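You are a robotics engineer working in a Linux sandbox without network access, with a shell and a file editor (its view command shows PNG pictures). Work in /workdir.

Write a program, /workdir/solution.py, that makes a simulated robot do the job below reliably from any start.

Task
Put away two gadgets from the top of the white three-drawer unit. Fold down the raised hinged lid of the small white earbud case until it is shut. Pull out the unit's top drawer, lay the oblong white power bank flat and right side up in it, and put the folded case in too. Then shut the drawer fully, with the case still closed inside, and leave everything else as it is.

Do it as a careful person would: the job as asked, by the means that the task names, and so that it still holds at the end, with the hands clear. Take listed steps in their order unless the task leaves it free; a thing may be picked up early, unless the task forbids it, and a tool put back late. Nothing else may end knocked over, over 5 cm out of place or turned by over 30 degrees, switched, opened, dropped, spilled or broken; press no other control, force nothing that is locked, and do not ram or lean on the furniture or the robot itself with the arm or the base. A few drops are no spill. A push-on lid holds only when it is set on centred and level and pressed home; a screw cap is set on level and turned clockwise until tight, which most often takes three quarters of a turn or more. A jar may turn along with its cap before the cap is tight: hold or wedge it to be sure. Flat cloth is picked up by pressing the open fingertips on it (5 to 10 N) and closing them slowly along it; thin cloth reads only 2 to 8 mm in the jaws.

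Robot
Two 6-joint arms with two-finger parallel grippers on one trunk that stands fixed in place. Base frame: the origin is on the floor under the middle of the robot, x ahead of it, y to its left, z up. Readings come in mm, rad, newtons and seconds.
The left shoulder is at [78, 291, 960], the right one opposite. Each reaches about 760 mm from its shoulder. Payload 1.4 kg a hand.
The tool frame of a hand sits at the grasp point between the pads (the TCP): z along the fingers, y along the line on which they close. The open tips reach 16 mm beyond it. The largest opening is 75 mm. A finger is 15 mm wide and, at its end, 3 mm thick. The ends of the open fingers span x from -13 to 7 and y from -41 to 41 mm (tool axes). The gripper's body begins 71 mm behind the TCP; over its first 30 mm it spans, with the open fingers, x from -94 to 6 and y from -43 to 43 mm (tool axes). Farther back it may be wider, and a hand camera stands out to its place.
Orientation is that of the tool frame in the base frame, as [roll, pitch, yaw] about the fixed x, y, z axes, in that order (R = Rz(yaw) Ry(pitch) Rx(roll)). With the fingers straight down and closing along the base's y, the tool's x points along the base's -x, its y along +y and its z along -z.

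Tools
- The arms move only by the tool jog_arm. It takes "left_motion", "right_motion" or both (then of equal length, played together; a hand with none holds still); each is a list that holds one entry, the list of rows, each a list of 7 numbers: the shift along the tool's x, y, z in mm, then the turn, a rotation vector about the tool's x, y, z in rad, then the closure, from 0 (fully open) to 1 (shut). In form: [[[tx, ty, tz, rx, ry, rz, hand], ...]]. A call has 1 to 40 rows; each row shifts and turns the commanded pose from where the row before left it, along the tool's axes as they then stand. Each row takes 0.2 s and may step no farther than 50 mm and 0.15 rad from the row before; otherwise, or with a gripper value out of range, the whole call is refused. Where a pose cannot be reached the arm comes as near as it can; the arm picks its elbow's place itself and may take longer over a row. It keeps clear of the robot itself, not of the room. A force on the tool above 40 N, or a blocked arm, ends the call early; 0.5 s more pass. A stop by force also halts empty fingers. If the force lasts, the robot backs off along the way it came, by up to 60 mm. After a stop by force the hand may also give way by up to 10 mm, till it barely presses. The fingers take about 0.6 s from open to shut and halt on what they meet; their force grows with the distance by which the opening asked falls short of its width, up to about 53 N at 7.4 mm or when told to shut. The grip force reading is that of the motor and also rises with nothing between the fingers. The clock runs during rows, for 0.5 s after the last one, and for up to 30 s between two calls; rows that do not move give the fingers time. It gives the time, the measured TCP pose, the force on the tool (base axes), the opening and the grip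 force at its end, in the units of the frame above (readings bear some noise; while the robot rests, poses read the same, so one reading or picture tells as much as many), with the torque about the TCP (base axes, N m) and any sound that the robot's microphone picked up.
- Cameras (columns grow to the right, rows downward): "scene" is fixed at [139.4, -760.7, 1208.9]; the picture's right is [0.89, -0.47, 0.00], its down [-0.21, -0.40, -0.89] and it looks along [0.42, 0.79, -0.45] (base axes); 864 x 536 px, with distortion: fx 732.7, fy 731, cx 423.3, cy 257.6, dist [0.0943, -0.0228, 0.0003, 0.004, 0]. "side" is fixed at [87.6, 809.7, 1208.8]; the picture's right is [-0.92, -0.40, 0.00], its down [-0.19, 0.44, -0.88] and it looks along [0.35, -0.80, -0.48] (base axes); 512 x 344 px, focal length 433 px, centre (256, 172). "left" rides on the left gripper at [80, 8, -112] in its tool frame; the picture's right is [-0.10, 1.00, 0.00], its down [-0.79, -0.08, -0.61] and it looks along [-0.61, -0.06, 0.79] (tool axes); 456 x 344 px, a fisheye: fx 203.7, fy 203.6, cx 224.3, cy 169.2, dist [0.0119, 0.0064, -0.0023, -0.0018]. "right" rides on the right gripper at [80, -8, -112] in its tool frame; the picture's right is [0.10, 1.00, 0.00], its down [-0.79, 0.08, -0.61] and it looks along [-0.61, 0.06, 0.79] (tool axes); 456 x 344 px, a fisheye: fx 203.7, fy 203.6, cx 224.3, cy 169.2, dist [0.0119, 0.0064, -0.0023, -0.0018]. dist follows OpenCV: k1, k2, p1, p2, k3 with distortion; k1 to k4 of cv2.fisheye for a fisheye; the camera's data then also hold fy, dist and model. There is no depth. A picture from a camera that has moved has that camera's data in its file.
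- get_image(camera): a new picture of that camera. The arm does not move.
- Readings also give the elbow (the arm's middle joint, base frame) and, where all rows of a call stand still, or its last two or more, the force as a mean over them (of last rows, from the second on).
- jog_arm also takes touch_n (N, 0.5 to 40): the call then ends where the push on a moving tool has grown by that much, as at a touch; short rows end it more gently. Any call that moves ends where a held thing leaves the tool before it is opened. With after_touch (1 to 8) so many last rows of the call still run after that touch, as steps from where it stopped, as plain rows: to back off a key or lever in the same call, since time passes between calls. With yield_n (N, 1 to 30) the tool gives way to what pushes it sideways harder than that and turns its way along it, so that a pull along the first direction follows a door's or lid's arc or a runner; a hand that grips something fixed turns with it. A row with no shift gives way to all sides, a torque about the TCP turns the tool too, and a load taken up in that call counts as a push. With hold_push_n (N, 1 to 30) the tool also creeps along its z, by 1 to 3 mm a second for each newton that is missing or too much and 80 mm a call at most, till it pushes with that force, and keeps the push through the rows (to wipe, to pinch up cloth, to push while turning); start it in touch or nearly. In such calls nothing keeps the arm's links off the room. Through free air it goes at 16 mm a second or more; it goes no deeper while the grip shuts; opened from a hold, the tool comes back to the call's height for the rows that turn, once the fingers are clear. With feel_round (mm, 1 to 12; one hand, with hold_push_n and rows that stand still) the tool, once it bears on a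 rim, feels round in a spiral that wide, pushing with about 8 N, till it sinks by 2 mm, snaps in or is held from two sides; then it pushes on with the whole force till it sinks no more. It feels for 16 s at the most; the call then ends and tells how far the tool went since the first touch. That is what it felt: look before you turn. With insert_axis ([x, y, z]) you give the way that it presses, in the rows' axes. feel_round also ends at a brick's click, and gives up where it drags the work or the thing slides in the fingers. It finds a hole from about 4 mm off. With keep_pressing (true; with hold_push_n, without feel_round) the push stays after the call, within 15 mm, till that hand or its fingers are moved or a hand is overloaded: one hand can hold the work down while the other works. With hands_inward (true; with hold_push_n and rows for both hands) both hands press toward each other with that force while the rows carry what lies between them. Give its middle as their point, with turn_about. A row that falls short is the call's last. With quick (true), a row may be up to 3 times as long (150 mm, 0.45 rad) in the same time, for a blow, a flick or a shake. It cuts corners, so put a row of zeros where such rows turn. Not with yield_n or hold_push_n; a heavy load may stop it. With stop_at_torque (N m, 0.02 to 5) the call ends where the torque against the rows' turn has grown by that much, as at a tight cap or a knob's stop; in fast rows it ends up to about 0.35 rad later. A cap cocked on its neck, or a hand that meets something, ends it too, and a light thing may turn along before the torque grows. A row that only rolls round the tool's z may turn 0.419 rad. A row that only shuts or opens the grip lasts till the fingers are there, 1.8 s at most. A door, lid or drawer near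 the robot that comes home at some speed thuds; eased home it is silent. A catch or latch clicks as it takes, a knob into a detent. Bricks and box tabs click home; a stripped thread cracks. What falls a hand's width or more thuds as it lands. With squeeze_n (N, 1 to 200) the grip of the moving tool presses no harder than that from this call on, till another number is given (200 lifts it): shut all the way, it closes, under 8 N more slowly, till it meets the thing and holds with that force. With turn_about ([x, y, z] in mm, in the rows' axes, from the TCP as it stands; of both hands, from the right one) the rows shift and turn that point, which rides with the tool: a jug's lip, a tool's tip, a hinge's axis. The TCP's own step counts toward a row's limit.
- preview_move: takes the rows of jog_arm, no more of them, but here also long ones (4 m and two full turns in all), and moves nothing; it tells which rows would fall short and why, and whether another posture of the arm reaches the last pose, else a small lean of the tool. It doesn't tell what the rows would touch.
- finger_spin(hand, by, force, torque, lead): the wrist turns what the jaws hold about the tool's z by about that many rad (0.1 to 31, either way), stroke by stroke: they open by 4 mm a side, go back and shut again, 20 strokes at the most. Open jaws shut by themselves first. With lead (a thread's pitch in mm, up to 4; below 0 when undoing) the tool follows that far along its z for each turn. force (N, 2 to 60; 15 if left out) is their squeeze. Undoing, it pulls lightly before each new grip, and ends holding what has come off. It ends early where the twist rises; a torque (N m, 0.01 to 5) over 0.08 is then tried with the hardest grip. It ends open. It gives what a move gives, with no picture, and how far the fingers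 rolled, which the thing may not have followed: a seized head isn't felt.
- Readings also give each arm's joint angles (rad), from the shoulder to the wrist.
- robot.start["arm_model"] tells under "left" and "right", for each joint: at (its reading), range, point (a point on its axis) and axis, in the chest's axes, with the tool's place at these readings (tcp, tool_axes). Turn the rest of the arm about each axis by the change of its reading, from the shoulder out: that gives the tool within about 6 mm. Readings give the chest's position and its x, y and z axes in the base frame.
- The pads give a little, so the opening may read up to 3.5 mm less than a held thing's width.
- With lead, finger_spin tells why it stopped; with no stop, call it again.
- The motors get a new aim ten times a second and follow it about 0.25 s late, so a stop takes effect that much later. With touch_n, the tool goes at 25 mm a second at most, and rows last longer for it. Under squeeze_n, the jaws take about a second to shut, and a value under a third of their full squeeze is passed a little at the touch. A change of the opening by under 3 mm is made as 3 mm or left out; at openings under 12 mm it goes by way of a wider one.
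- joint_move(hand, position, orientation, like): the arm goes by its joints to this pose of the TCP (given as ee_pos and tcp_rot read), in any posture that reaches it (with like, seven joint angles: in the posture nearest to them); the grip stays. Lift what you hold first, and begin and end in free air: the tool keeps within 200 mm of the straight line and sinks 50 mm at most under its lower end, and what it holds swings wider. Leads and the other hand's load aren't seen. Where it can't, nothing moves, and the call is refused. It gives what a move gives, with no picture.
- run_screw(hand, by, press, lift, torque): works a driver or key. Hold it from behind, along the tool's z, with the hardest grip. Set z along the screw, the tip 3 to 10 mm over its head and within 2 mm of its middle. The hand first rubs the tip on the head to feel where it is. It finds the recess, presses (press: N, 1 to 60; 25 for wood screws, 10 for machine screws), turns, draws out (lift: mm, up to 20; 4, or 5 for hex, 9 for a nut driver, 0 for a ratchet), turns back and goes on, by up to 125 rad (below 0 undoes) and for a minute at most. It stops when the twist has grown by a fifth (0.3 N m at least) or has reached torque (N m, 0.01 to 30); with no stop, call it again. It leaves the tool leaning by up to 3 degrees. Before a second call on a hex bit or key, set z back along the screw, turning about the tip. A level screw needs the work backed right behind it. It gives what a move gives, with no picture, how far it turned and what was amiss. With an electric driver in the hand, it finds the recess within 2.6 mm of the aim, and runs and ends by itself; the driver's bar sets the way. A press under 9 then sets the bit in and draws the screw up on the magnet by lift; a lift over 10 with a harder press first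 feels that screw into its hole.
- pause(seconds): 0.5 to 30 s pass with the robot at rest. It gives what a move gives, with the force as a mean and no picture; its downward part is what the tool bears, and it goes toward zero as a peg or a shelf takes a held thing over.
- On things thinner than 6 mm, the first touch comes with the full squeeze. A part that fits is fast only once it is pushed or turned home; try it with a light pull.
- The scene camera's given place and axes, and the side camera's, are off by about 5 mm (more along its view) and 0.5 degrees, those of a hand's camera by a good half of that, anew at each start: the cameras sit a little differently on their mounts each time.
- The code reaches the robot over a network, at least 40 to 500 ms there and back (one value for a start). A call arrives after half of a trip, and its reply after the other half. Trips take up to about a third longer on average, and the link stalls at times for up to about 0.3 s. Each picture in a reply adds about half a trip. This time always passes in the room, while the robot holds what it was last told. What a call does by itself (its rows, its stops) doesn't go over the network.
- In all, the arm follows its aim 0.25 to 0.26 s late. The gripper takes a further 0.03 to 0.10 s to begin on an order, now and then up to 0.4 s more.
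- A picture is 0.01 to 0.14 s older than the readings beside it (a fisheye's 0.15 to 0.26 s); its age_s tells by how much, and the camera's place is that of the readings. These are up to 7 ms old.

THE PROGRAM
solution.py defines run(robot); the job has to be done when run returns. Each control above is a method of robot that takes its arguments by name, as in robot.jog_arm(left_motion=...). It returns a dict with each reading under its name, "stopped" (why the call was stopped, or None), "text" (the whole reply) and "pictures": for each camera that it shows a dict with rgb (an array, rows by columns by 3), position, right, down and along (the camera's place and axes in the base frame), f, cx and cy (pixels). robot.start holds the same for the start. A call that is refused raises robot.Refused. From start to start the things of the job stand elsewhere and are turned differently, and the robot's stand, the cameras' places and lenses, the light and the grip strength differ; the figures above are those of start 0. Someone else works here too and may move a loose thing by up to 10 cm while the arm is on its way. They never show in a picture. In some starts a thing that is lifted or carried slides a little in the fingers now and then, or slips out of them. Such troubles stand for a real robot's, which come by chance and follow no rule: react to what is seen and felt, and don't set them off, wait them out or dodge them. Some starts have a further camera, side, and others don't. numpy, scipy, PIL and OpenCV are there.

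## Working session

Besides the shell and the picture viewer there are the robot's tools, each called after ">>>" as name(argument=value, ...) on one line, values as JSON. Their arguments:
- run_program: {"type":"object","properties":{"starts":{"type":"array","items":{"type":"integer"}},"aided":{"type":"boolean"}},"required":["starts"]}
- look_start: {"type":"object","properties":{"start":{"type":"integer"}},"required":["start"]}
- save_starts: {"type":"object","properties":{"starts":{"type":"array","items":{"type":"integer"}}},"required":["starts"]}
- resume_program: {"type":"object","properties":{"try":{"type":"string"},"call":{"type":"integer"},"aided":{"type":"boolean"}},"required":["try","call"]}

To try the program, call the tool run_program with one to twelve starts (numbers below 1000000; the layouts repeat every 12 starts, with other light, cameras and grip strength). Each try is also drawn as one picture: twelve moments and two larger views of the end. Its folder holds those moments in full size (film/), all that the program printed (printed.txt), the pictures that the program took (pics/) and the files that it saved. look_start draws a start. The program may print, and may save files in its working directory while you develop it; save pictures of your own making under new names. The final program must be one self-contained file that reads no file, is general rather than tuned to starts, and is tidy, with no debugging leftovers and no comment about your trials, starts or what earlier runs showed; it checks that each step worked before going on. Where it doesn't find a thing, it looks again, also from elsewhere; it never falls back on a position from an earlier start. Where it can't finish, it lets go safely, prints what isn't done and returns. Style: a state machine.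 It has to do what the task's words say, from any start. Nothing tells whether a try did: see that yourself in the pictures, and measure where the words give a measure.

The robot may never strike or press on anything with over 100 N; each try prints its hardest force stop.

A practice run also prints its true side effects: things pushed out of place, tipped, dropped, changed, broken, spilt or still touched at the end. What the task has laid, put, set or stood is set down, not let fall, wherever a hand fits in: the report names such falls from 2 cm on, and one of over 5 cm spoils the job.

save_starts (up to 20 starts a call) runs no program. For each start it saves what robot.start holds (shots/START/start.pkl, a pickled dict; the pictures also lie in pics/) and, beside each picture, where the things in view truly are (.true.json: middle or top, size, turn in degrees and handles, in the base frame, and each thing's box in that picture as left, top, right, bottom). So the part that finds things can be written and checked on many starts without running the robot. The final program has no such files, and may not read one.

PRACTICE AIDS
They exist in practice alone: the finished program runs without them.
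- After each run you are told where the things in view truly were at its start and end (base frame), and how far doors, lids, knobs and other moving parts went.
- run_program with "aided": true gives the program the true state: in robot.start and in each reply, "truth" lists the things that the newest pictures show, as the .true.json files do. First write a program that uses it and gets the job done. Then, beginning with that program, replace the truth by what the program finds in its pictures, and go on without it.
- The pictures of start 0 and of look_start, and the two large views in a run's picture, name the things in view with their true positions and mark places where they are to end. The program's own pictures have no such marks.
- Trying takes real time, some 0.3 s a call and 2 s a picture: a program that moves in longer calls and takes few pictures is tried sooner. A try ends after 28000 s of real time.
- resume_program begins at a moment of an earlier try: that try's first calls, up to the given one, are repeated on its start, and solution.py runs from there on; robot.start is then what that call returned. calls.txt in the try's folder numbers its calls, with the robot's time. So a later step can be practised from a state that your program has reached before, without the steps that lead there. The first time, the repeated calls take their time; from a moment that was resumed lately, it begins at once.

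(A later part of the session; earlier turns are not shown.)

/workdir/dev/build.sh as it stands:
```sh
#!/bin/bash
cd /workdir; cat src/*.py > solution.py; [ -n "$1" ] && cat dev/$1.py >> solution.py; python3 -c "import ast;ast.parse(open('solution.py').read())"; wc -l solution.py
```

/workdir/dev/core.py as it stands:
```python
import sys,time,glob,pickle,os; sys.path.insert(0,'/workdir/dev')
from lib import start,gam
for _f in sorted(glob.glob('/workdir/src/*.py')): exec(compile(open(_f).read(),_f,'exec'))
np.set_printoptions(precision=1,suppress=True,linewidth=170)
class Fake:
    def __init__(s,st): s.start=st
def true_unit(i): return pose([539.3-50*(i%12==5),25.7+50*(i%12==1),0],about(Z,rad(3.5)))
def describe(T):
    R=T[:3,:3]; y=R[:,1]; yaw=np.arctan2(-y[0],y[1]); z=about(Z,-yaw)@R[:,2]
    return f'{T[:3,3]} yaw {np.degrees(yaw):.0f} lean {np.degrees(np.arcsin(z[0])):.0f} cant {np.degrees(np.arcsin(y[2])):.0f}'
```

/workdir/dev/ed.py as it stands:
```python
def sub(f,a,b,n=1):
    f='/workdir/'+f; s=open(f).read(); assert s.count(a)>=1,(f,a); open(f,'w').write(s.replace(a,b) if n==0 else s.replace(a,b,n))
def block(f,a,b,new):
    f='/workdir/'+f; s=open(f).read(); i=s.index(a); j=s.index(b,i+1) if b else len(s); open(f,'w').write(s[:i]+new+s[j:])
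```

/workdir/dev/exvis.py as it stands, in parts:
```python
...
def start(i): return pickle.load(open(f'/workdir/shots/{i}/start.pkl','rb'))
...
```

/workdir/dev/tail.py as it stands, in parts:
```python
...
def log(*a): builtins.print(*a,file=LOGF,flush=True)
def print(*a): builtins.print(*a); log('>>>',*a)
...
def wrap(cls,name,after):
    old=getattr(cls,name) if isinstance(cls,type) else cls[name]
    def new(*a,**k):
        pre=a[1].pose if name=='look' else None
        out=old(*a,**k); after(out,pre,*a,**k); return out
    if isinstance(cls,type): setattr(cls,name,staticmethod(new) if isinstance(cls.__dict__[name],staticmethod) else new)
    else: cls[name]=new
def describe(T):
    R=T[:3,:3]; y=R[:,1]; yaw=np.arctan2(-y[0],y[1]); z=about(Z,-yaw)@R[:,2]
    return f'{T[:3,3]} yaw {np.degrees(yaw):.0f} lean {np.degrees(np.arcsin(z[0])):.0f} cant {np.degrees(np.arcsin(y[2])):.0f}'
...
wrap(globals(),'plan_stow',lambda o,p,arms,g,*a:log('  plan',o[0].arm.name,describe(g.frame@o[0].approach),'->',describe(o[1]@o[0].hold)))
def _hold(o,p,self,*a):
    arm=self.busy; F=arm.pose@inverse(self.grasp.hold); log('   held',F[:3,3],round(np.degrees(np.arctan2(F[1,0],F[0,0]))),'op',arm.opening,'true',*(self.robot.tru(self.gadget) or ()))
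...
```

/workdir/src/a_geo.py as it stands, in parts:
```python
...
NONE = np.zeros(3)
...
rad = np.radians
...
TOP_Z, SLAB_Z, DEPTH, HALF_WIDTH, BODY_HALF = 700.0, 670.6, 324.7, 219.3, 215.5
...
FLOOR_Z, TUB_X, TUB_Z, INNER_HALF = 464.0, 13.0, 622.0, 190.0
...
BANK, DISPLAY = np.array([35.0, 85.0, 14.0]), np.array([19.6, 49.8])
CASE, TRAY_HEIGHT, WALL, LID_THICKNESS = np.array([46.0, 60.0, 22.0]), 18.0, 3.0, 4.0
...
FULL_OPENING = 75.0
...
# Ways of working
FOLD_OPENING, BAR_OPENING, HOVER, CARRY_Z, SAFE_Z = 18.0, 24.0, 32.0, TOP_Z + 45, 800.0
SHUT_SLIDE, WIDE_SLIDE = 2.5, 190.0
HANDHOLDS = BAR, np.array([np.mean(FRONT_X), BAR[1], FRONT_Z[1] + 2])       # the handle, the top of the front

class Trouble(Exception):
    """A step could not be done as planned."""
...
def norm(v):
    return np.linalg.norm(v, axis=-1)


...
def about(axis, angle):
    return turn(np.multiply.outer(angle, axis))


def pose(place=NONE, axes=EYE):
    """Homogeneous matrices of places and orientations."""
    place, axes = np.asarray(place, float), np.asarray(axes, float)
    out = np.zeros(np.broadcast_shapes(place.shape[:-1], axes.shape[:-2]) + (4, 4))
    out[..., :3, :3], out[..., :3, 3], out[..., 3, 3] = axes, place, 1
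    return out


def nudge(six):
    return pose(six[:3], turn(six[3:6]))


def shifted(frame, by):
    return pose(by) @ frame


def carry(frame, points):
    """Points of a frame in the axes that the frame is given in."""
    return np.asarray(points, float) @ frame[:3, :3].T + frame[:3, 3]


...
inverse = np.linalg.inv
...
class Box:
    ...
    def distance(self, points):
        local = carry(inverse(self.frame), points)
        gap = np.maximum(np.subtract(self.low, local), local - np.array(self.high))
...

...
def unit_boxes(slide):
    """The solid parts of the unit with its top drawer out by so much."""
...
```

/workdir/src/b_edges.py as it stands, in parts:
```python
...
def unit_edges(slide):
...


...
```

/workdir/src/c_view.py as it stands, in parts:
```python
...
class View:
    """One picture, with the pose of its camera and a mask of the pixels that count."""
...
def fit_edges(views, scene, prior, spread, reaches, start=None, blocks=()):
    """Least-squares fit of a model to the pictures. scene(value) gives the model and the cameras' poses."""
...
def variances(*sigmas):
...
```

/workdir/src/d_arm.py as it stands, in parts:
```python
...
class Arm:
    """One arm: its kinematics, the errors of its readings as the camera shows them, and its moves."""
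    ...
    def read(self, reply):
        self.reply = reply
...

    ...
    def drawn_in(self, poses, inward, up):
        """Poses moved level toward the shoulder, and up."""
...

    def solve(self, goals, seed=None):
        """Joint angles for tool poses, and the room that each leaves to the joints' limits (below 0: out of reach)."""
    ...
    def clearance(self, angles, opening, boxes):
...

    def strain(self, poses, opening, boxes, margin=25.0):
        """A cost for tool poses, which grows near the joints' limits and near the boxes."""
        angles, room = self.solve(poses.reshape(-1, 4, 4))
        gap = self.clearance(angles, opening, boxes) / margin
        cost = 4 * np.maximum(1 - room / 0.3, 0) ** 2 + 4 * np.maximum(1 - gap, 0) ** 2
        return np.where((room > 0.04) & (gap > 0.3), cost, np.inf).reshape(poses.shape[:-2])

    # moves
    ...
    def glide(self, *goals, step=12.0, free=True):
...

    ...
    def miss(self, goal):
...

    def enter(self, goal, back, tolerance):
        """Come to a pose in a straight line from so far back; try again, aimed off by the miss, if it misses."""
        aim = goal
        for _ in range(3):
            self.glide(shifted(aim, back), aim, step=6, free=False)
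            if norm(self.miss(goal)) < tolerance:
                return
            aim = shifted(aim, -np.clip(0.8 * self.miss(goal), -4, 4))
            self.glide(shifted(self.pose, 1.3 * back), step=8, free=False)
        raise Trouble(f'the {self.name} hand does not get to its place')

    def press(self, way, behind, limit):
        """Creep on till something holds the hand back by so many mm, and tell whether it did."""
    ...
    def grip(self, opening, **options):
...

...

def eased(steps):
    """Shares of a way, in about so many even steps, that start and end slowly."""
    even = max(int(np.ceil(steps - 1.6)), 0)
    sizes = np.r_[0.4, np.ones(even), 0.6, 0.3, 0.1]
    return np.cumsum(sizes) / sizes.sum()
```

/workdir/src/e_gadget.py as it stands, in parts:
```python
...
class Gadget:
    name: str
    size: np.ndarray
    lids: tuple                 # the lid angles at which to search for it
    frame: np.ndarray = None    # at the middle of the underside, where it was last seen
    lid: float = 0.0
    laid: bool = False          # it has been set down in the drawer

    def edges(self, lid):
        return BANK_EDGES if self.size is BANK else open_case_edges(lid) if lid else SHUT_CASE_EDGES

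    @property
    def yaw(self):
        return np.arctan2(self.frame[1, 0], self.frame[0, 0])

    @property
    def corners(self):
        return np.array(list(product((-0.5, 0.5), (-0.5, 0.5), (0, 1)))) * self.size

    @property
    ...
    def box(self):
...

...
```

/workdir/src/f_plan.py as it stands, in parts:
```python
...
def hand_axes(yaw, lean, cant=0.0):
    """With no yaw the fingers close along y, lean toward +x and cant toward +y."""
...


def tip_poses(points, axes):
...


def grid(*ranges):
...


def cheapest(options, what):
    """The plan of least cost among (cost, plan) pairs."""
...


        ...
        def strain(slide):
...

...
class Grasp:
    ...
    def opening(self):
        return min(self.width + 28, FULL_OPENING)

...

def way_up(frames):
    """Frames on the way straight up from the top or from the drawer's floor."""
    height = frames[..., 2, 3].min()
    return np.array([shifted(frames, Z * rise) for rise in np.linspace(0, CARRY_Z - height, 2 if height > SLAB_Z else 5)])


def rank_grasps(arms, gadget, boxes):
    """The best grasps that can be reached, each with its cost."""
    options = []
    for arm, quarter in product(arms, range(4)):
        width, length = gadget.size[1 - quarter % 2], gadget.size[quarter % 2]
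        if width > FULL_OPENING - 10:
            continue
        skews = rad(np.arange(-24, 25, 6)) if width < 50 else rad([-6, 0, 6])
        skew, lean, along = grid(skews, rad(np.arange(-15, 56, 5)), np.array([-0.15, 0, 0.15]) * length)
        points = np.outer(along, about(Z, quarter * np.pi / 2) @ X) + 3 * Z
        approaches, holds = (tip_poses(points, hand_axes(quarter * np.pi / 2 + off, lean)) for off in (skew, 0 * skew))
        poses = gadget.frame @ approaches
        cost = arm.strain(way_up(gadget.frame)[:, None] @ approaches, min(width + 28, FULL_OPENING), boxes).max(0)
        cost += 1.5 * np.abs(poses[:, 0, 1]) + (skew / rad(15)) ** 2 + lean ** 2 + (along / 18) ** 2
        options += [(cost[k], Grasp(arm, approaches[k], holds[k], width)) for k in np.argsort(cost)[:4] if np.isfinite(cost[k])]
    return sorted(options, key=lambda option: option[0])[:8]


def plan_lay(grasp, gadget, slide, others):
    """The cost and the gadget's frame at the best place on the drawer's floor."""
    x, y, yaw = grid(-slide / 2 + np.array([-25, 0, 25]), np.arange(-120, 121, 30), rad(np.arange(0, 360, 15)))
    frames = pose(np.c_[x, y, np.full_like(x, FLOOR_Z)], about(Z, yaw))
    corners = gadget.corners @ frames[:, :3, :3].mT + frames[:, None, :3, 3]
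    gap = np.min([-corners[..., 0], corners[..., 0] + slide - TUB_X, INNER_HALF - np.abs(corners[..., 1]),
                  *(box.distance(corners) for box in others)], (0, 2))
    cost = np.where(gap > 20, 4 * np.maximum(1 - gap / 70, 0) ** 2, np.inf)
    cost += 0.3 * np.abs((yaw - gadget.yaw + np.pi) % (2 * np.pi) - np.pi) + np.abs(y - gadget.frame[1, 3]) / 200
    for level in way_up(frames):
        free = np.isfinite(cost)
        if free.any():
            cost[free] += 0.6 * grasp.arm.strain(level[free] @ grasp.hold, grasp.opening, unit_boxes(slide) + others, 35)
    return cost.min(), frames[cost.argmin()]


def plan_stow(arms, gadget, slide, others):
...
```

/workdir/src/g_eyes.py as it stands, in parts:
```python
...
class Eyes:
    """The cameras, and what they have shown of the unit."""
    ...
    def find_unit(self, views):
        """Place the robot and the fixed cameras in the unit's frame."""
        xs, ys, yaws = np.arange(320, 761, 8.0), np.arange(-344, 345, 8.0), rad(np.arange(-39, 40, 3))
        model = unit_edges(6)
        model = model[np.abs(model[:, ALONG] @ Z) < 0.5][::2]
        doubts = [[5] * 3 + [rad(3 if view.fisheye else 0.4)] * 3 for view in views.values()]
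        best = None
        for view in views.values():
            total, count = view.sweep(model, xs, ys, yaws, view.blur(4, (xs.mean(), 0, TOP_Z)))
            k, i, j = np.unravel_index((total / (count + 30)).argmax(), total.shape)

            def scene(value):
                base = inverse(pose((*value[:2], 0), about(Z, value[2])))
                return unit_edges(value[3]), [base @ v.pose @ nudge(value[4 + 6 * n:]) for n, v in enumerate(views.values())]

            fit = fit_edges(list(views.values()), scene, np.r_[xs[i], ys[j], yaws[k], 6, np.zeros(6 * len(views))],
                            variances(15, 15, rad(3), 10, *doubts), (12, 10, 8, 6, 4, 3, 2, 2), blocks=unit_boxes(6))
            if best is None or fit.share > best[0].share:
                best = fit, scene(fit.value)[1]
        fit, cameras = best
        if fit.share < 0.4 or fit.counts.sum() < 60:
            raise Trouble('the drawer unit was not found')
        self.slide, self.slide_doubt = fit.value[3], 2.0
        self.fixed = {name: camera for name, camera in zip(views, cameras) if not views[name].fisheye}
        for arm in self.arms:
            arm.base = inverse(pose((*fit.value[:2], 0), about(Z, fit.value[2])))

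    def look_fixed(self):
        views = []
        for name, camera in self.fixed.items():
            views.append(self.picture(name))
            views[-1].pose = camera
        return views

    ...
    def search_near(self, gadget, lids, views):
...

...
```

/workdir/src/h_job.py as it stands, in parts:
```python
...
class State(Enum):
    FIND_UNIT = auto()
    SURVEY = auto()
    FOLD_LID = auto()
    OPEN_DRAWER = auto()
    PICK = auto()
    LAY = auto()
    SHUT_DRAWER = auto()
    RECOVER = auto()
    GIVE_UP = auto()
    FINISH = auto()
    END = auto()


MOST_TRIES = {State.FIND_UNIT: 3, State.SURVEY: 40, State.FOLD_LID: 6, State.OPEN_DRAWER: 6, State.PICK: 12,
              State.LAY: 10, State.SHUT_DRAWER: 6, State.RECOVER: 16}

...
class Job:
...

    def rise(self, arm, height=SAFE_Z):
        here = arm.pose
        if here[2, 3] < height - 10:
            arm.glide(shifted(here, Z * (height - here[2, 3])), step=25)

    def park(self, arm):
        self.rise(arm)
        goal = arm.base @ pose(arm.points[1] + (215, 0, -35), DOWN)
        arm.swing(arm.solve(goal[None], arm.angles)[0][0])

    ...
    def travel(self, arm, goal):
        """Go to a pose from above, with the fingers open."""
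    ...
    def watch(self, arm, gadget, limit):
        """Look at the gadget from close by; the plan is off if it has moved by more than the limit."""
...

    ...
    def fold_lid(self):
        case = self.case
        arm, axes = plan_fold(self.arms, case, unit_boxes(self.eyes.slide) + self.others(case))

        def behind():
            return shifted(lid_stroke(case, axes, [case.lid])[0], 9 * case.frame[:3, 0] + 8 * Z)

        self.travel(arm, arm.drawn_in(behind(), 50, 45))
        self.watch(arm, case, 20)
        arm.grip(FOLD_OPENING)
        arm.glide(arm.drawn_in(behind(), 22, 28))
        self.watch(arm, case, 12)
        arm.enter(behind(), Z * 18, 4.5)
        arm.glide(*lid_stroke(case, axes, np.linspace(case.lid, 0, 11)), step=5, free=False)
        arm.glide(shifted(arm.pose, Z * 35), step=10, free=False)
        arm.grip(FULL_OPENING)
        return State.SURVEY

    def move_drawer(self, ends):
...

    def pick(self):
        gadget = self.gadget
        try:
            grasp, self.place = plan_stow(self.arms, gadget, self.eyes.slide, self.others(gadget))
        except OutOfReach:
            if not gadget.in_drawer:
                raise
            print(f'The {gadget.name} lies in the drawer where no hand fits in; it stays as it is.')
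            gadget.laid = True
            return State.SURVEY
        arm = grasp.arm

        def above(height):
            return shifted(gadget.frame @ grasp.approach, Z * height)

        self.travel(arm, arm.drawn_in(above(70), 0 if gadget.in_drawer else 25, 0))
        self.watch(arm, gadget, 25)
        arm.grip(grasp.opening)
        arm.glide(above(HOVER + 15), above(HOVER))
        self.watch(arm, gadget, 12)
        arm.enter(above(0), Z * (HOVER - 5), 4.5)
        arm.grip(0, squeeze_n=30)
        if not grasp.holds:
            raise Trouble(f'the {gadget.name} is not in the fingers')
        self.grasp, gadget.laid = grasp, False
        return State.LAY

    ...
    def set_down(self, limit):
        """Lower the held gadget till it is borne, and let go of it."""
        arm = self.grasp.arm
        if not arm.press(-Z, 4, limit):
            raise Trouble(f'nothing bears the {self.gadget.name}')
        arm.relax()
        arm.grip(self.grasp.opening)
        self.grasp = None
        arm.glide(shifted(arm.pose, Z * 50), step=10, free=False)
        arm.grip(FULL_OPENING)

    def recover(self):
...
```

View /workdir/view/a.png

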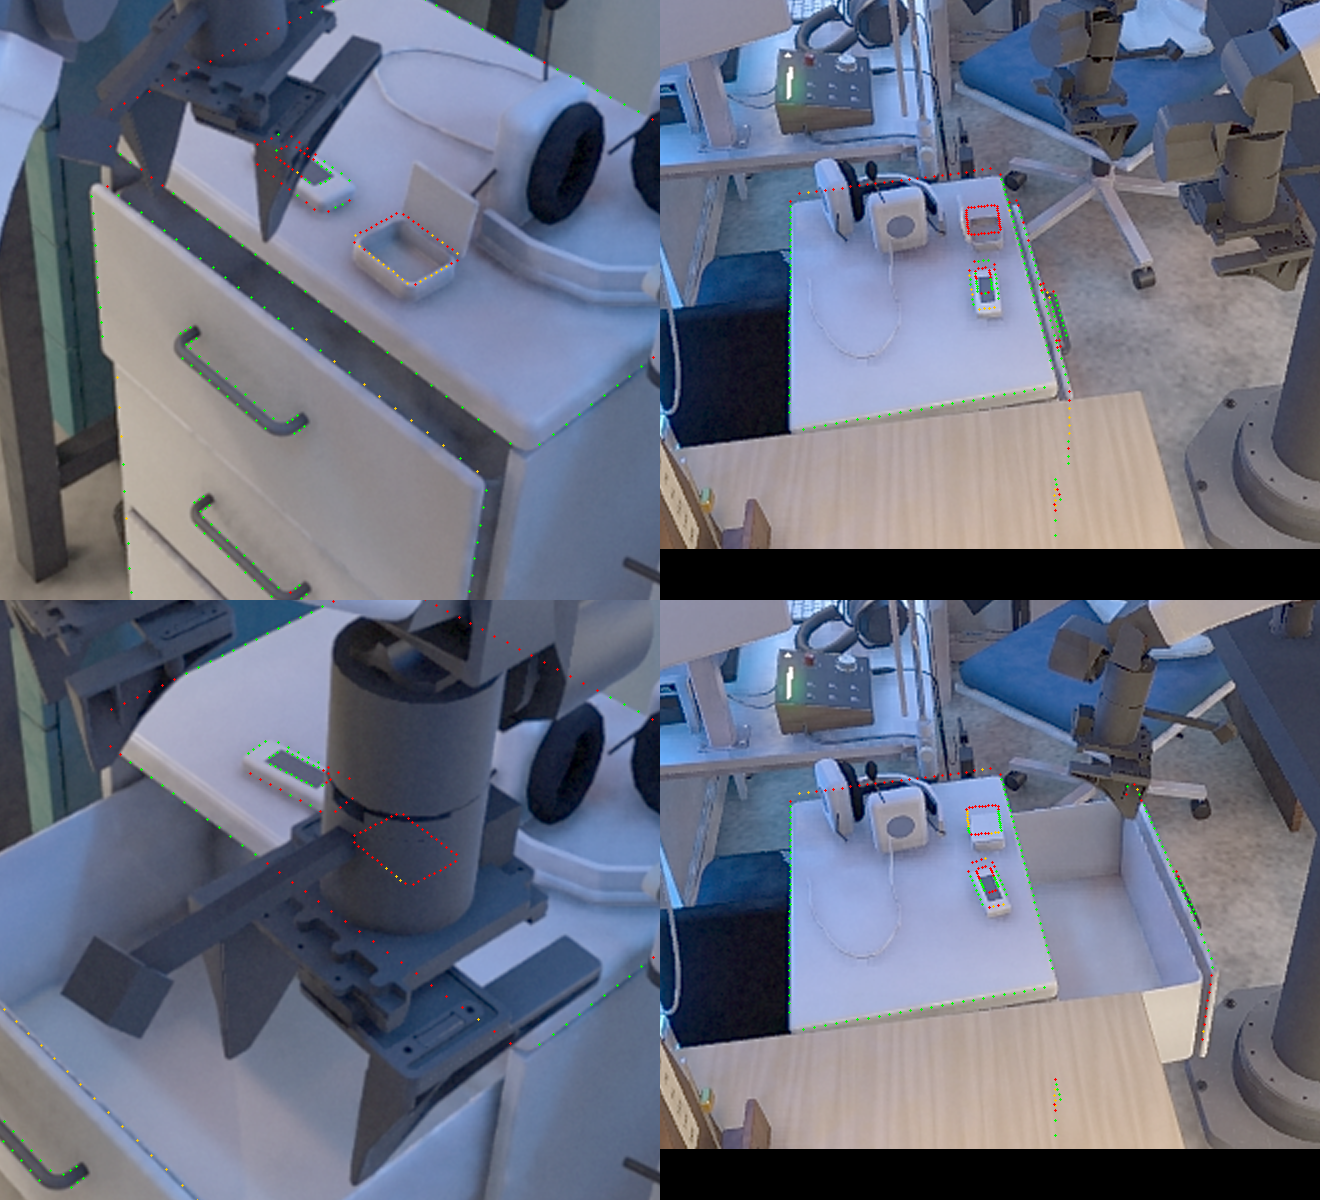

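```bash
cd /workdir; cat dev/t_unit.py; cat > dev/t_fixed.py <<'E'
exec(open('/workdir/dev/core.py').read())
for i in sorted(int(d) for d in os.listdir('/workdir/shots') if d.isdigit()):
    st=start(i); r=Fake(st); arms=[Arm(r,n) for n in('left','right')]; E=Eyes(r,arms); t=time.time()
    views={n:View(st['pictures'][n]) for n in('scene','side') if n in st['pictures']}
    E.find_unit(views); out=f'{i} t={time.time()-t:.1f} base err {(arms[0].base@true_unit(i))[:2,3]} slide {E.slide:.1f}'
    for n,v in views.items():
        v.pose=E.fixed[n]; res=[]
        for g in (Gadget('bank',BANK,(0,),pose((64.1,50.3,700),about(Z,rad(-3.5)))),Gadget('case',CASE,(0,),pose((46.8,-68.9,700),about(Z,rad(-3.5))),rad(100))):
            ev,b=max(E.search_near(g,[g.lid],[v]),key=lambda s:s[0]); res.append(f'{ev:3.0f} {b.frame[:2,3]-g.frame[:2,3]}')
        out+=f' | {n} '+' '.join(res)
    print(out,flush=True)
E
python3 dev/t_fixed.py
```

```text
exec(open('/workdir/dev/core.py').read())
ids=sorted(int(d) for d in os.listdir('/workdir/shots'))[int(sys.argv[1])::2]
for i in ids:
    st=start(i); r=Fake(st); r.pause=lambda **k:st; r.get_image=lambda camera:st; out=f'{i}'
    for cams in(('scene',),('scene','side')):
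        arms=[Arm(r,n) for n in('left','right')]; e=Eyes(r,arms); t=time.time()
        try: e.find_unit({n:View(st['pictures'][n]) for n in cams}); d=inverse(true_unit(i))@inverse(arms[0].base); out+=f' | {d[:2,3]} {np.degrees(d[1,0]):.1f} s{e.slide:.0f}'
        except Trouble as x: out+=' | FAIL'
    for a in arms:
        try: v=e.look(a); out+=f' | {v.fit.share:.2f}'
        except Trouble as x: out+=' | FAIL'
    print(out,flush=True)
0 t=0.8 base err [3.1 2.3] slide 12.2 | scene  18 [-2.2 -4.8]  24 [-1.2 -0.6] | side  12 [ 1.3 -3.4]  16 [-0.2  5.6]
1 t=0.9 base err [1.5 4.8] slide 11.9 | scene  17 [0.2 3.6]  15 [1.5 3.2] | side  12 [ 0.  -0.6]   7 [-0.4 -0.5]
2 t=0.8 base err [-2.2  3. ] slide 12.3 | scene  14 [0.3 0.7]  12 [ 0.7 -4.2] | side  14 [-0.1  0.3]  17 [0.1 0.9]
3 t=0.8 base err [-0.5  6.2] slide 12.0 | scene  15 [-0.4  1.3]  13 [-1.3  2.9] | side   0 [ 0.5 -0.3]   5 [-0.  -0.8]
4 t=0.8 base err [-1.  3.] slide 12.1 | scene  26 [-0.5 -0.1]  17 [-0.2  4.8] | side  15 [-0.2 -0.2]  21 [-0.5 -0.6]
5 t=0.8 base err [ 3.3 -4.7] slide 11.5 | scene  17 [-0.3  0.1]   5 [-20.7   0.6] | side  21 [0.  0.2]  15 [1.7 0.4]
6 t=0.8 base err [0.9 3.1] slide 12.0 | scene  22 [ 0.1 -0.3]  17 [-0.5  0. ] | side  12 [-0.1 -0.4]  14 [-1.2 -1.2]
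7 t=0.8 base err [-5.6  5. ] slide 12.2 | scene  25 [-0.1 -0.6]  15 [-0.5  0.1] | side   9 [0.9 0.9]   6 [-0.   0.7]
8 t=0.8 base err [ 0.2 -1. ] slide 11.9 | scene  23 [-0.1 -0.5]  21 [-0.2  0.2] | side   5 [-2.4 -5.9]  20 [-1.6 -1.4]
9 t=0.8 base err [-3.2 -6.2] slide 12.4 | scene   0 [-29.5 -15.7]  24 [-1.  -0.2] | side  16 [-0.3  0.1]  18 [0.5 0.1]
10 t=0.8 base err [5.4 2.4] slide 11.5 | scene  14 [ 0.1 -0.4]  21 [-1.5 -0.4] | side  10 [0.6 0.2]   8 [-0.8  0.6]
11 t=0.8 base err [-1.8  8.7] slide 12.2 | scene   1 [ -3.  -18.4]  14 [-0.7  0.1] | side  20 [-1.1 18. ]  24 [ 0.1 14.1]
12 t=0.8 base err [ 1.5 -1.4] slide 12.0 | scene  15 [-0.   0.3]   6 [-1.   0.4] | side  14 [-0.1 -0.4]   8 [ 0.7 -0.3]
13 t=0.8 base err [-2.3  1.3] slide 11.6 | scene  10 [0.2 0.2]  11 [-0.9 -0.4] | side  13 [-0.1 -0.8]  16 [-0.7 -0.1]
14 t=0.8 base err [-2.2  0.1] slide 12.2 | scene  25 [-0.  -0.6]  12 [-0.8  0.2] | side  16 [ 1.2 -4.6]   0 [ -2.5 -19.3]
15 t=0.8 base err [-3.6  3.2] slide 11.7 | scene  18 [0.1 0.1]  26 [-0.9 -0.4] | side   5 [-0.4 -6.6]  11 [ 0.6 -0.4]
16 t=0.8 base err [-1.5  2.9] slide 12.5 | scene  24 [-0.1 -0.5]   8 [-0.8 -0.1] | side  17 [-0.8 -0.2]  12 [ 0.4 -1. ]
17 t=0.8 base err [-2.2 -1. ] slide 12.5 | scene  26 [ 0.3 -2.1]  18 [-1.  -0.1] | side   0 [-0.5 -1.4]  23 [-0.8  0. ]
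18 t=0.8 base err [-0.   2.6] slide 12.0 | scene  25 [ 0.  -0.5]   9 [-0.1  0.5] | side  10 [-1.5 -5.2]  16 [-1.5 -0.4]
19 t=0.8 base err [0.3 7.6] slide 12.3 | scene  25 [ 0.1 -0.5]  16 [-0.5  0.2] | side  12 [-1.3 -5.1]   7 [-0.8 -1.6]
20 t=0.8 base err [-1.2  1.9] slide 12.0 | scene  17 [-0.4  0.4]  16 [-0.6 -0.1] | side  14 [-0.2  0.1]  19 [ 0.6 -0.1]
21 t=0.8 base err [-12.4  -5.3] slide 12.3 | scene  12 [-0.1 -0.2]  12 [-0.6  0.6] | side  12 [-0.3  0.3]   9 [-1.1  0.3]
22 t=0.8 base err [-5.  -1.8] slide 12.1 | scene  18 [-0.6  0.2]  18 [-0.7 -0.1] | side   0 [-3.3  8.6]   4 [ 1. -4.]
23 t=0.8 base err [1.8 3.3] slide 12.2 | scene  26 [-0.  -0.6]  14 [-0.4  0.4] | side  10 [1.  8.8]   8 [-1.9  8.4]
100 t=0.8 base err [-4.3  5.3] slide 11.8 | scene  14 [-0.1 -0.1]  20 [-1.2 -0.4] | side  12 [0.2 3.2]  11 [0.1 2.9]
1001 t=0.8 base err [0.1 2.5] slide 11.8 | scene  14 [0.2 0.1]  14 [0.5 0.3] | side  14 [-0.  -0.5]   3 [ 0.3 -0.6]
5002 t=0.8 base err [ 2.5 -1.5] slide 12.3 | scene  20 [-0.2  0. ]  23 [-1.7 -0.4] | side  18 [-0.1  0.2]  13 [-1.1 -5.6]
31337 t=0.8 base err [-3.8  2. ] slide 12.4 | scene  24 [-0.3 -0.8]  17 [-0.7  0. ] | side   0 [-0.3 -0.5]  21 [-1.8 -0.8]
123456 t=0.8 base err [1.7 3.9] slide 12.2 | scene  19 [-0.2  0.1]  23 [-0.7  0. ] | side  12 [-0.6  4.6]  15 [-0.4  0.8]
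424242 t=1.0 base err [5.1 4.8] slide 12.1 | scene  13 [-0.1  1.7]  13 [ 3.7 -1.7] | side  14 [ 0.4 -0.2]  13 [-0.2  0.2]
999999 t=0.8 base err [-1.9 -1.1] slide 12.5 | scene  24 [-0.6 -0.5]  17 [-0.7  0.2] | side  17 [-0.4 -0.3]  12 [-0.4 -0.6]
```

```bash
cd /workdir; python3 - <<'E'
exec(open('dev/ed.py').read())
sub('src/g_eyes.py',"""        self.fixed = {name: camera for name, camera in zip(views, cameras) if not views[name].fisheye}
""","""        self.fixed = {name: self.fit_fixed(views[name], camera) for name, camera in zip(views, cameras) if not views[name].fisheye}
""")
sub('src/g_eyes.py',"""    def look_fixed(self):
""","""    def fit_fixed(self, view, camera):
        \"\"\"The pose of a fixed camera. Several tilts are tried, as the edges of the top are easily mixed up.\"\"\"
        model, blocks = unit_edges(self.slide), unit_boxes(self.slide)
        fits = [fit_edges([view], lambda value: (model, [camera @ nudge(value)]), np.zeros(6),
                          variances([8] * 3, [rad(0.7)] * 3), (4, 3, 2, 2), np.r_[NONE, tilt * X], blocks)
                for tilt in rad(np.arange(-1, 1.1, 0.25))]
        return camera @ nudge(max(fits, key=lambda fit: fit.merit).value)

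    def look_fixed(self):
""")
E
python3 dev/t_fixed.py | cut -d'|' -f1,3 | sed 's/base err.*slide//'
```

```text
0 t=1.0  12.2 | side  13 [ 1.2 -3.6]  17 [0.3 0.1]
1 t=1.0  11.9 | side  13 [-0.7 -4.2]   7 [-0.4 -0.4]
2 t=1.1  12.3 | side  14 [-0.1  0.4]  17 [0.1 0.9]
3 t=1.1  12.0 | side   0 [ 0.6 -0.3]   3 [ 1.8 -0.7]
4 t=1.1  12.1 | side  15 [-0.2 -0.2]  21 [-0.5 -0.6]
5 t=1.1  11.5 | side  21 [0.1 0.4]  15 [1.7 0.5]
6 t=1.1  12.0 | side  12 [-0.1 -0.3]  13 [-1.2 -1.2]
7 t=1.1  12.2 | side  10 [0.9 0.5]   6 [0.  0.3]
8 t=1.0  11.9 | side   5 [-2.4 -5.8]  19 [-1.6 -1.2]
9 t=1.1  12.4 | side  16 [-0.3 -0.1]  20 [ 0.5 -0.3]
10 t=1.1  11.5 | side  11 [0.6 0.5]   9 [-0.7  0.3]
11 t=1.1  12.2 | side  21 [-1.1  2. ]  25 [ 0.1 -3.6]
12 t=1.1  12.0 | side  14 [-0.  -0.4]   8 [ 0.7 -0.3]
13 t=1.1  11.6 | side  13 [ 0.  -0.7]  16 [-0.6 -0. ]
14 t=1.1  12.2 | side  12 [1.  0.3]   1 [  9.7 -15. ]
15 t=1.1  11.7 | side   6 [-0.4 -6.6]  11 [ 0.6 -0.8]
16 t=1.1  12.5 | side  18 [-0.7 -0.3]  12 [ 0.4 -2.2]
17 t=1.1  12.5 | side   0 [-0.5 -1.6]  22 [-0.8  0. ]
18 t=1.1  12.0 | side  10 [-1.4 -5.2]  17 [-1.5 -0.4]
19 t=1.0  12.3 | side  12 [-1.3 -5.1]   7 [-0.8 -1.7]
20 t=1.0  12.0 | side  14 [-0.2  0.1]  18 [ 0.7 -0.1]
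21 t=1.1  12.3 | side  12 [-0.2  0.4]   8 [-1.   0.3]
22 t=1.0  12.1 | side   0 [-3.6  6.4]   3 [ 0.9 -5.8]
23 t=1.0  12.2 | side  11 [1.6 2.3]   8 [-1.6  1.6]
100 t=1.0  11.8 | side  13 [0.2 0.6]  12 [-0.5  0.4]
1001 t=1.0  11.8 | side  14 [ 0.2 -0.6]   9 [ 1.8 -0.7]
5002 t=1.0  12.3 | side  18 [-0.2  0.1]  12 [-0.9 -0.6]
31337 t=1.0  12.4 | side   0 [-0.6 -2.1]  20 [-1.7 -0.9]
123456 t=1.0  12.2 | side  12 [-0.5  4.8]  14 [-0.2  0.9]
424242 t=1.0  12.1 | side  14 [ 0.4 -0.2]  14 [-0.2  0.2]
999999 t=1.0  12.5 | side  17 [-0.4 -0.2]  13 [-0.4 -0.5]
```

```bash
cd /workdir; python3 - <<'E'
exec(open('dev/ed.py').read())
sub('src/a_geo.py',"SHUT_SLIDE, WIDE_SLIDE = 2.5, 190.0\n","SHUT_SLIDE, WIDE_SLIDE, NEAR_X = 2.5, 190.0, 55.0\n")
sub('src/e_gadget.py',"""    laid: bool = False          # it has been set down in the drawer
""","""    laid: bool = False          # it has been set down in the drawer
    misses: int = 0             # tries to pick it up since it was last held or drawn near
""")
sub('src/e_gadget.py',"""        return np.array(list(product((-0.5, 0.5), (-0.5, 0.5), (0, 1)))) * self.size
""","""        \"\"\"Its corners and the middles of its level edges and faces.\"\"\"
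        return np.array(list(product((-0.5, 0, 0.5), (-0.5, 0, 0.5), (0, 1)))) * self.size
""")
block('src/f_plan.py',"def way_up(frames):",None,'''def way_up(frames):
    """Frames on the way straight up from the top or from the drawer's floor."""
    rise = CARRY_Z - frames[..., 2, 3].min()
    return np.array([shifted(frames, Z * height) for height in np.linspace(0, rise, int(rise / 30) + 1)])


def gap_to(boxes, points):
    """The least distance from each set of points to any of the boxes."""
    return np.min([np.full(points.shape[:-1], np.inf), *(box.distance(points) for box in boxes)], (0, -1))


def rank_grasps(arms, gadget, slide, others):
    """The best grasps that can be reached, each with its cost."""
    options = []
    for arm, quarter in product(arms, range(4)):
        width, length = gadget.size[1 - quarter % 2], gadget.size[quarter % 2]
        if width > FULL_OPENING - 10:
            continue
        opening = min(width + SPARE_OPENING, FULL_OPENING)
        skews = rad(np.arange(-24, 25, 6)) if width < 50 else rad([-6, 0, 6])
        skew, lean, along = grid(skews, rad(np.arange(-15, 56, 5)), np.array([-0.15, 0, 0.15]) * length)
        points = np.outer(along, about(Z, quarter * np.pi / 2) @ X) + 3 * Z
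        approaches, holds = (tip_poses(points, hand_axes(quarter * np.pi / 2 + off, lean)) for off in (skew, 0 * skew))
        poses = gadget.frame @ approaches
        tips = grid((4, -12), np.array([-1, 1]) * (opening / 2 + 3), (16, 0)).T
        cost = crowding(gap_to(others, tips @ poses[:, :3, :3].mT + poses[:, None, :3, 3]), 4, 15)
        cost += arm.strain(way_up(gadget.frame)[:, None] @ approaches, opening, unit_boxes(slide) + others).max(0)
        cost += 1.5 * np.abs(poses[:, 0, 1]) + (skew / rad(15)) ** 2 + lean ** 2 + (along / 18) ** 2
        options += [(cost[k], Grasp(arm, approaches[k], holds[k], width)) for k in np.argsort(cost)[:4] if np.isfinite(cost[k])]
    return sorted(options, key=lambda option: option[0])[:8]


def plan_lay(grasp, gadget, slide, others):
    """The cost and the gadget's frame at the best place on the drawer's floor."""
    x, y, yaw = grid(-slide / 2 + np.arange(-24, 25, 12), np.arange(-120, 121, 20), rad(np.arange(0, 360, 15)))
    frames = pose(np.c_[x, y, np.full_like(x, FLOOR_Z)], about(Z, yaw))
    corners = gadget.corners @ frames[:, :3, :3].mT + frames[:, None, :3, 3]
    gap = np.min([-corners[..., 0], corners[..., 0] + slide - TUB_X, INNER_HALF - np.abs(corners[..., 1])], (0, 2))
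    cost = crowding(np.minimum(gap, gap_to(others, corners)), 20, 55)
    cost += 0.3 * np.abs((yaw - gadget.yaw + np.pi) % (2 * np.pi) - np.pi) + np.abs(y - gadget.frame[1, 3]) / 200
    boxes = unit_boxes(slide) + others
    cost += grasp.arm.strain(frames @ grasp.hold, grasp.opening, boxes, 35)
    best = np.argsort(cost)[:150]
    cost = cost[best] + 2 * grasp.arm.strain(way_up(frames[best])[2:] @ grasp.hold, grasp.opening, boxes, 35).max(0)
    return cost.min(), frames[best[cost.argmin()]]


def plan_stow(arms, gadget, slide, others):
    """A grasp of the gadget, and the place in the drawer at which that grasp can set it down."""
    options = []
    for cost, grasp in rank_grasps(arms, gadget, slide, others):
        if gadget.in_drawer:
            more, frame = 0, gadget.frame @ grasp.approach @ inverse(grasp.hold)
        else:
            more, frame = plan_lay(grasp, gadget, slide, others)
        options.append((cost + 0.5 * more, (grasp, frame)))
    return cheapest(options, f'take the {gadget.name} to the drawer')


def plan_drag(arms, gadget, slide, others):
    """The arm, its tool's pose in the gadget's frame with the fingertips on top, and the way to a free place in front."""
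    ways = (grid([NEAR_X], np.arange(-120, 121, 20), [TOP_Z]).T - gadget.frame[:3, 3]) * (1, 1, 0)
    swept = carry(gadget.frame, gadget.corners) + np.multiply.outer(np.linspace(0.4, 1, 4), ways)[:, :, None]
    way = cheapest(zip(crowding(gap_to(others, swept).min(0), 2, 35) + norm(ways) / 100, ways), f'free the {gadget.name}')
    yaw, lean, along = grid(rad(np.arange(-45, 46, 15)), rad(np.arange(10, 56, 5)), np.array([-0.25, 0, 0.25]) * gadget.size[1])
    poses = tip_poses(carry(gadget.frame, np.outer(along, Y) + Z * gadget.size[2]), hand_axes(yaw, lean))
    options = []
    for arm in arms:
        cost = arm.strain(np.array([poses, shifted(poses, way)]), FOLD_OPENING, unit_boxes(slide) + others).max(0)
        cost += lean ** 2 + (along / 25) ** 2
        options.append((cost.min(), (arm, inverse(gadget.frame) @ poses[cost.argmin()], way)))
    return cheapest(options, f'reach the {gadget.name}')
''')
sub('src/f_plan.py',"min(self.width + 28, FULL_OPENING)","min(self.width + SPARE_OPENING, FULL_OPENING)")
sub('src/a_geo.py',"FOLD_OPENING, BAR_OPENING, HOVER, CARRY_Z, SAFE_Z = 18.0, 24.0, 32.0, TOP_Z + 45, 800.0\n","FOLD_OPENING, BAR_OPENING, SPARE_OPENING = 18.0, 24.0, 28.0\nHOVER, CARRY_Z, SAFE_Z = 32.0, TOP_Z + 45, 800.0\n")
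sub('src/d_arm.py',"""        gap = self.clearance(angles, opening, boxes) / margin
        cost = 4 * np.maximum(1 - room / 0.3, 0) ** 2 + 4 * np.maximum(1 - gap, 0) ** 2
        return np.where((room > 0.04) & (gap > 0.3), cost, np.inf).reshape(poses.shape[:-2])
""","""        cost = crowding(room, 0.04, 0.3) + crowding(self.clearance(angles, opening, boxes), 0.3 * margin, margin)
        return cost.reshape(poses.shape[:-2])
""")
sub('src/d_arm.py',"""def eased(steps):""","""def crowding(room, least, ample):
    \"\"\"A cost that is nil with ample room and infinite with too little.\"\"\"
    return np.where(room > least, 4 * np.maximum(1 - room / ample, 0) ** 2, np.inf)


def eased(steps):""")
sub('src/d_arm.py',"np.clip(0.8 * self.miss(goal), -4, 4)","np.clip(0.6 * self.miss(goal), -4, 4)")
sub('src/h_job.py',"    PICK = auto()\n","    DRAW_NEAR = auto()\n    PICK = auto()\n")
sub('src/h_job.py',"State.OPEN_DRAWER: 6, State.PICK: 12,\n              State.LAY","State.OPEN_DRAWER: 6, State.DRAW_NEAR: 5,\n              State.PICK: 12, State.LAY")
block('src/h_job.py',"    def rise(self, arm, height=SAFE_Z):","    def park(",'''    def rise(self, arm):
        """Go up to the safe height, along a line close by that leaves the hand room."""
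        here = arm.pose
        height = SAFE_Z - here[2, 3]
        if height > 100:
            asides = grid(*[np.arange(-24, 25, 8)] * 2, [0]).T
            lines = shifted(here, asides + np.linspace(60, height, 10)[:, None, None] * Z)
            cost = arm.strain(lines, arm.opening, unit_boxes(self.eyes.slide), 35).max(0)
            line = lines[:, np.argmin(np.minimum(cost, 9) + norm(asides) / 40)]
            arm.glide(shifted(here, Z * 20), line[0], line[-1], step=20)
        elif height > 10:
            arm.glide(shifted(here, Z * height), step=25)

''')
sub('src/h_job.py',"arm.enter(behind(), Z * 18, 4.5)","arm.enter(behind(), Z * 18, 7)")
block('src/h_job.py',"    def pick(self):","        arm = grasp.arm\n",'''    def draw_near(self):
        """Slide the gadget to the front of the top under the fingertips."""
        gadget = self.gadget
        gadget.misses = 0
        arm, touch, way = plan_drag(self.arms, gadget, self.eyes.slide, self.others(gadget))
        self.travel(arm, arm.drawn_in(gadget.frame @ touch, 25, 50))
        self.watch(arm, gadget, 25)
        arm.grip(FOLD_OPENING)
        arm.enter(shifted(gadget.frame @ touch, Z * 7), Z * 20, 6)
        if not arm.press(-Z, 5, 25):
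            raise Trouble(f'the fingertips do not meet the {gadget.name}')
        pressed = shifted(arm.pose, -Z * 7)
        arm.glide(pressed, shifted(pressed, way), step=5, free=False)
        arm.glide(shifted(arm.pose, Z * 35), step=10, free=False)
        arm.grip(FULL_OPENING)
        gadget.frame = shifted(gadget.frame, way)
        return State.SURVEY

    def pick(self):
        gadget = self.gadget
        gadget.misses += 1
        if gadget.misses > 3 and not gadget.in_drawer:
            return State.DRAW_NEAR
        try:
            grasp, self.place = plan_stow(self.arms, gadget, self.eyes.slide, self.others(gadget))
        except OutOfReach:
            if not gadget.in_drawer:
                return State.DRAW_NEAR
            print(f'The {gadget.name} lies in the drawer where no hand fits in; it stays as it is.')
            gadget.laid = True
            return State.SURVEY
''')
sub('src/h_job.py',"self.grasp, gadget.laid = grasp, False","self.grasp, gadget.laid, gadget.misses = grasp, False, 0")
sub('src/h_job.py',"""        arm.glide(shifted(arm.pose, Z * 50), step=10, free=False)
        arm.grip(FULL_OPENING)
""","""        arm.glide(shifted(arm.pose, Z * 35), step=10, free=False)
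        self.rise(arm)
        arm.grip(FULL_OPENING)
""")
sub('dev/tail.py',"def _hold(","wrap(globals(),'plan_drag',lambda o,p,arms,g,*a:log('  plan',o[0].name,describe(g.frame@o[1]),'way',o[2]))\ndef _hold(")
E
cat > dev/t_plan2.py <<'E'
exec(open('/workdir/dev/core.py').read())
for i,e in ((0,201),(1,205),(5,225)):
    r=Fake(start(i)); arms=[Arm(r,n) for n in('left','right')]; U=true_unit(i); U0=true_unit(0)
    for a in arms: a.base=inverse(U)
    bank=Gadget("bank",BANK,(0,),inverse(U0)@pose([600,80,700])); case=Gadget("case",CASE,(0,),inverse(U0)@pose([590,-40,700]),0)
    if i==0:
      for x,y in ((119,68),(137,110),(164,50),(150,0),(120,-20),(135,120),(64,-5),(100,-30)):
        b=replace(bank,frame=pose((x,y,700),about(Z,rad(-8))))
        try: a,T,w=plan_drag(arms,b,e,[case.box]); q,room=a.solve((b.frame@T)[None]); print(x,y,a.name,describe(b.frame@T),w,room*10,a.clearance(q,18,unit_boxes(e)),len(rank_grasps(arms,b,e,[case.box])))
        except Trouble as t: print(x,y,t)
    others=[]
    for g,o in((bank,[case.box]),(case,[])):
        t=time.time(); k,F=plan_stow(arms,g,e,o+others); q,room=k.arm.solve(np.array([shifted(F,Z*h)@k.hold for h in range(0,290,10)]))
        print('   lay',k.arm.name,describe(k.approach),F[:3,3],describe(F@k.hold),room[0].round(2),k.arm.clearance(q,k.opening,unit_boxes(e))[[0,5,8,10,12,14,16,18,20,24]],round(time.time()-t,1)); g.frame=F; others=[g.box]
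E
python3 dev/t_plan2.py
```

```text
119 68 left [112.7  71.6 728.8] yaw -30 lean 40 cant 0 [-64.  -8.   0.] [3.8] [42.9] 0
137 110 left [130.7 113.6 728.8] yaw -30 lean 40 cant 0 [-82. -10.   0.] [3.3] [42.4] 0
164 50 left [154.6  52.5 727.3] yaw -15 lean 50 cant 0 [-109.  -10.    0.] [2.3] [15.4] 0
150 0 left [144.6  25.9 727.3] yaw -30 lean 50 cant 0 [-95.  60.   0.] [2.2] [15.4] 0
120 -20 left [110.6 -17.5 727.3] yaw -15 lean 50 cant 0 [-65. 120.   0.] [3.1] [26.2] 0
135 120 left [128.7 123.6 728.8] yaw -30 lean 40 cant 0 [-80.   0.   0.] [3.8] [42.4] 0
64 -5 left [ 59.8  -0.8 729.4] yaw -45 lean 35 cant 0 [ -9. 105.   0.] [3.2] [45.7] 8
100 -30 left [ 92.7 -25.8 728.1] yaw -30 lean 45 cant 0 [-45. 150.   0.] [3.1] [37.4] 0
   lay left [-1.5  7.1 17.8] yaw -78 lean 40 cant 0 [-88.5 -20.  464. ] [-90.4 -13.  481.8] yaw -75 lean 40 cant 0 0.37 [24.5 28.  31.6 31.4 32.  39.2 45.3 47.  48.  64.2] 1.2
   lay left [-15.4   0.   17.1] yaw -0 lean 45 cant 0 [ -88.5 -120.   464. ] [ -92.5 -105.1  481.1] yaw -75 lean 45 cant 0 0.21 [18.1 26.6 26.6 26.7 30.9 38.6 43.  43.9 44.6 60.3] 2.4
   lay left [-1.5  7.1 17.8] yaw -78 lean 40 cant 0 [-90.5 -60.  464. ] [-92.4 -53.  481.8] yaw -75 lean 40 cant 0 0.38 [25.6 28.9 33.6 33.4 34.  40.9 47.3 49.  50.  65.7] 2.7
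   lay right [-8.5  0.  17.1] yaw -0 lean 45 cant 0 [-90.5  40.  464. ] [-92.7  31.8 481.1] yaw 75 lean 45 cant 0 0.13 [18.1 30.4 30.4 30.4 31.1 38.7 43.2 44.1 44.8 60.5] 3.4
   lay left [ 0.   4.5 18.9] yaw -90 lean 30 cant 0 [-124.5  -20.   464. ] [-124.5  -15.5  482.9] yaw -90 lean 30 cant 0 0.47 [33.  33.  33.  34.8 39.7 46.6 57.1 66.3 76.6 89.6] 2.7
   lay left [-5.9  0.  18.4] yaw -0 lean 35 cant 0 [-112.5 -120.   464. ] [-112.5 -114.1  482.4] yaw -90 lean 35 cant 0 0.31 [32.1 34.1 39.  39.9 45.4 51.1 52.  53.1 58.6 73.6] 3.0
```

```bash
cd /workdir; python3 - <<'E'
exec(open('dev/ed.py').read())
sub('src/f_plan.py',"""        points = np.outer(along, about(Z, quarter * np.pi / 2) @ X) + 3 * Z
""","""        points = np.outer(along + 4 * np.tan(lean), about(Z, quarter * np.pi / 2) @ X) + 3 * Z
""")
sub('src/f_plan.py',"lean ** 2 + (along / 18) ** 2","lean ** 2 + (6 * along / length) ** 2")
sub('src/f_plan.py',"""    way = cheapest(zip(crowding(gap_to(others, swept).min(0), 2, 35) + norm(ways) / 100, ways), f'free the {gadget.name}')
""","""    gaps = gap_to(others, swept)
    way = cheapest(zip(crowding(gaps.min(0), 2, 8) + crowding(gaps[-1], 2, 30) + norm(ways) / 50, ways), f'free the {gadget.name}')
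""")
E
python3 dev/t_plan2.py; dev/build.sh tail
```

```text
119 68 left [112.7  71.6 728.8] yaw -30 lean 40 cant 0 [-64.  -8.   0.] [3.8] [42.9] 0
137 110 left [130.7 113.6 728.8] yaw -30 lean 40 cant 0 [-82. -10.   0.] [3.3] [42.4] 0
164 50 left [154.6  52.5 727.3] yaw -15 lean 50 cant 0 [-109.  -10.    0.] [2.3] [15.4] 0
150 0 left [144.6  25.9 727.3] yaw -30 lean 50 cant 0 [-95.  40.   0.] [2.2] [15.4] 0
120 -20 left [110.6 -17.5 727.3] yaw -15 lean 50 cant 0 [-65.  80.   0.] [3.1] [26.2] 0
135 120 left [128.7 123.6 728.8] yaw -30 lean 40 cant 0 [-80.   0.   0.] [3.8] [42.4] 0
64 -5 left [ 59.8  -0.8 729.4] yaw -45 lean 35 cant 0 [-9. 45.  0.] [3.2] [45.7] 8
100 -30 left [ 92.7 -25.8 728.1] yaw -30 lean 45 cant 0 [-45.  90.   0.] [3.1] [37.4] 0
   lay left [-1.8  4.3 17.1] yaw -78 lean 45 cant 0 [-88.5 -20.  464. ] [-89.7 -15.7 481.1] yaw -75 lean 45 cant 0 0.35 [18.1 31.3 33.2 33.1 33.8 41.1 45.9 46.9 47.6 62.6] 1.2
   lay right [-3.9  0.  17.8] yaw -0 lean 40 cant 0 [-100.5   80.   464. ] [-101.5   76.3  481.8] yaw 75 lean 40 cant 0 0.19 [18.6 18.6 18.6 19.3 28.5 36.3 46.6 52.3 53.3 68.4] 2.4
   lay left [-1.5  3.7 17.8] yaw -78 lean 40 cant 0 [-90.5 -60.  464. ] [-91.5 -56.3 481.8] yaw -75 lean 40 cant 0 0.37 [25.  28.3 32.7 32.6 33.1 40.1 46.4 48.1 49.1 65. ] 2.7
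   lay right [-4.5  0.  17.1] yaw -0 lean 45 cant 0 [-102.5   40.   464. ] [-103.7   35.7  481.1] yaw 75 lean 45 cant 0 0.19 [17.4 19.5 19.5 19.5 26.7 36.2 46.8 55.1 55.8 69.3] 3.3
   lay left [ 0.   2.2 18.9] yaw -90 lean 30 cant 0 [-112.5    0.   464. ] [-113.1    2.2  482.9] yaw -75 lean 30 cant 0 0.48 [33.7 33.7 33.7 37.2 46.7 53.5 62.8 68.2 69.8 83.8] 2.7
   lay left [-3.1  0.  18.4] yaw -0 lean 35 cant 0 [-112.5 -120.   464. ] [-112.5 -116.9  482.4] yaw -90 lean 35 cant 0 0.3 [29.3 31.4 39.  39.9 45.4 51.1 52.  53.1 58.6 73.6] 3.1
1420 solution.py
```

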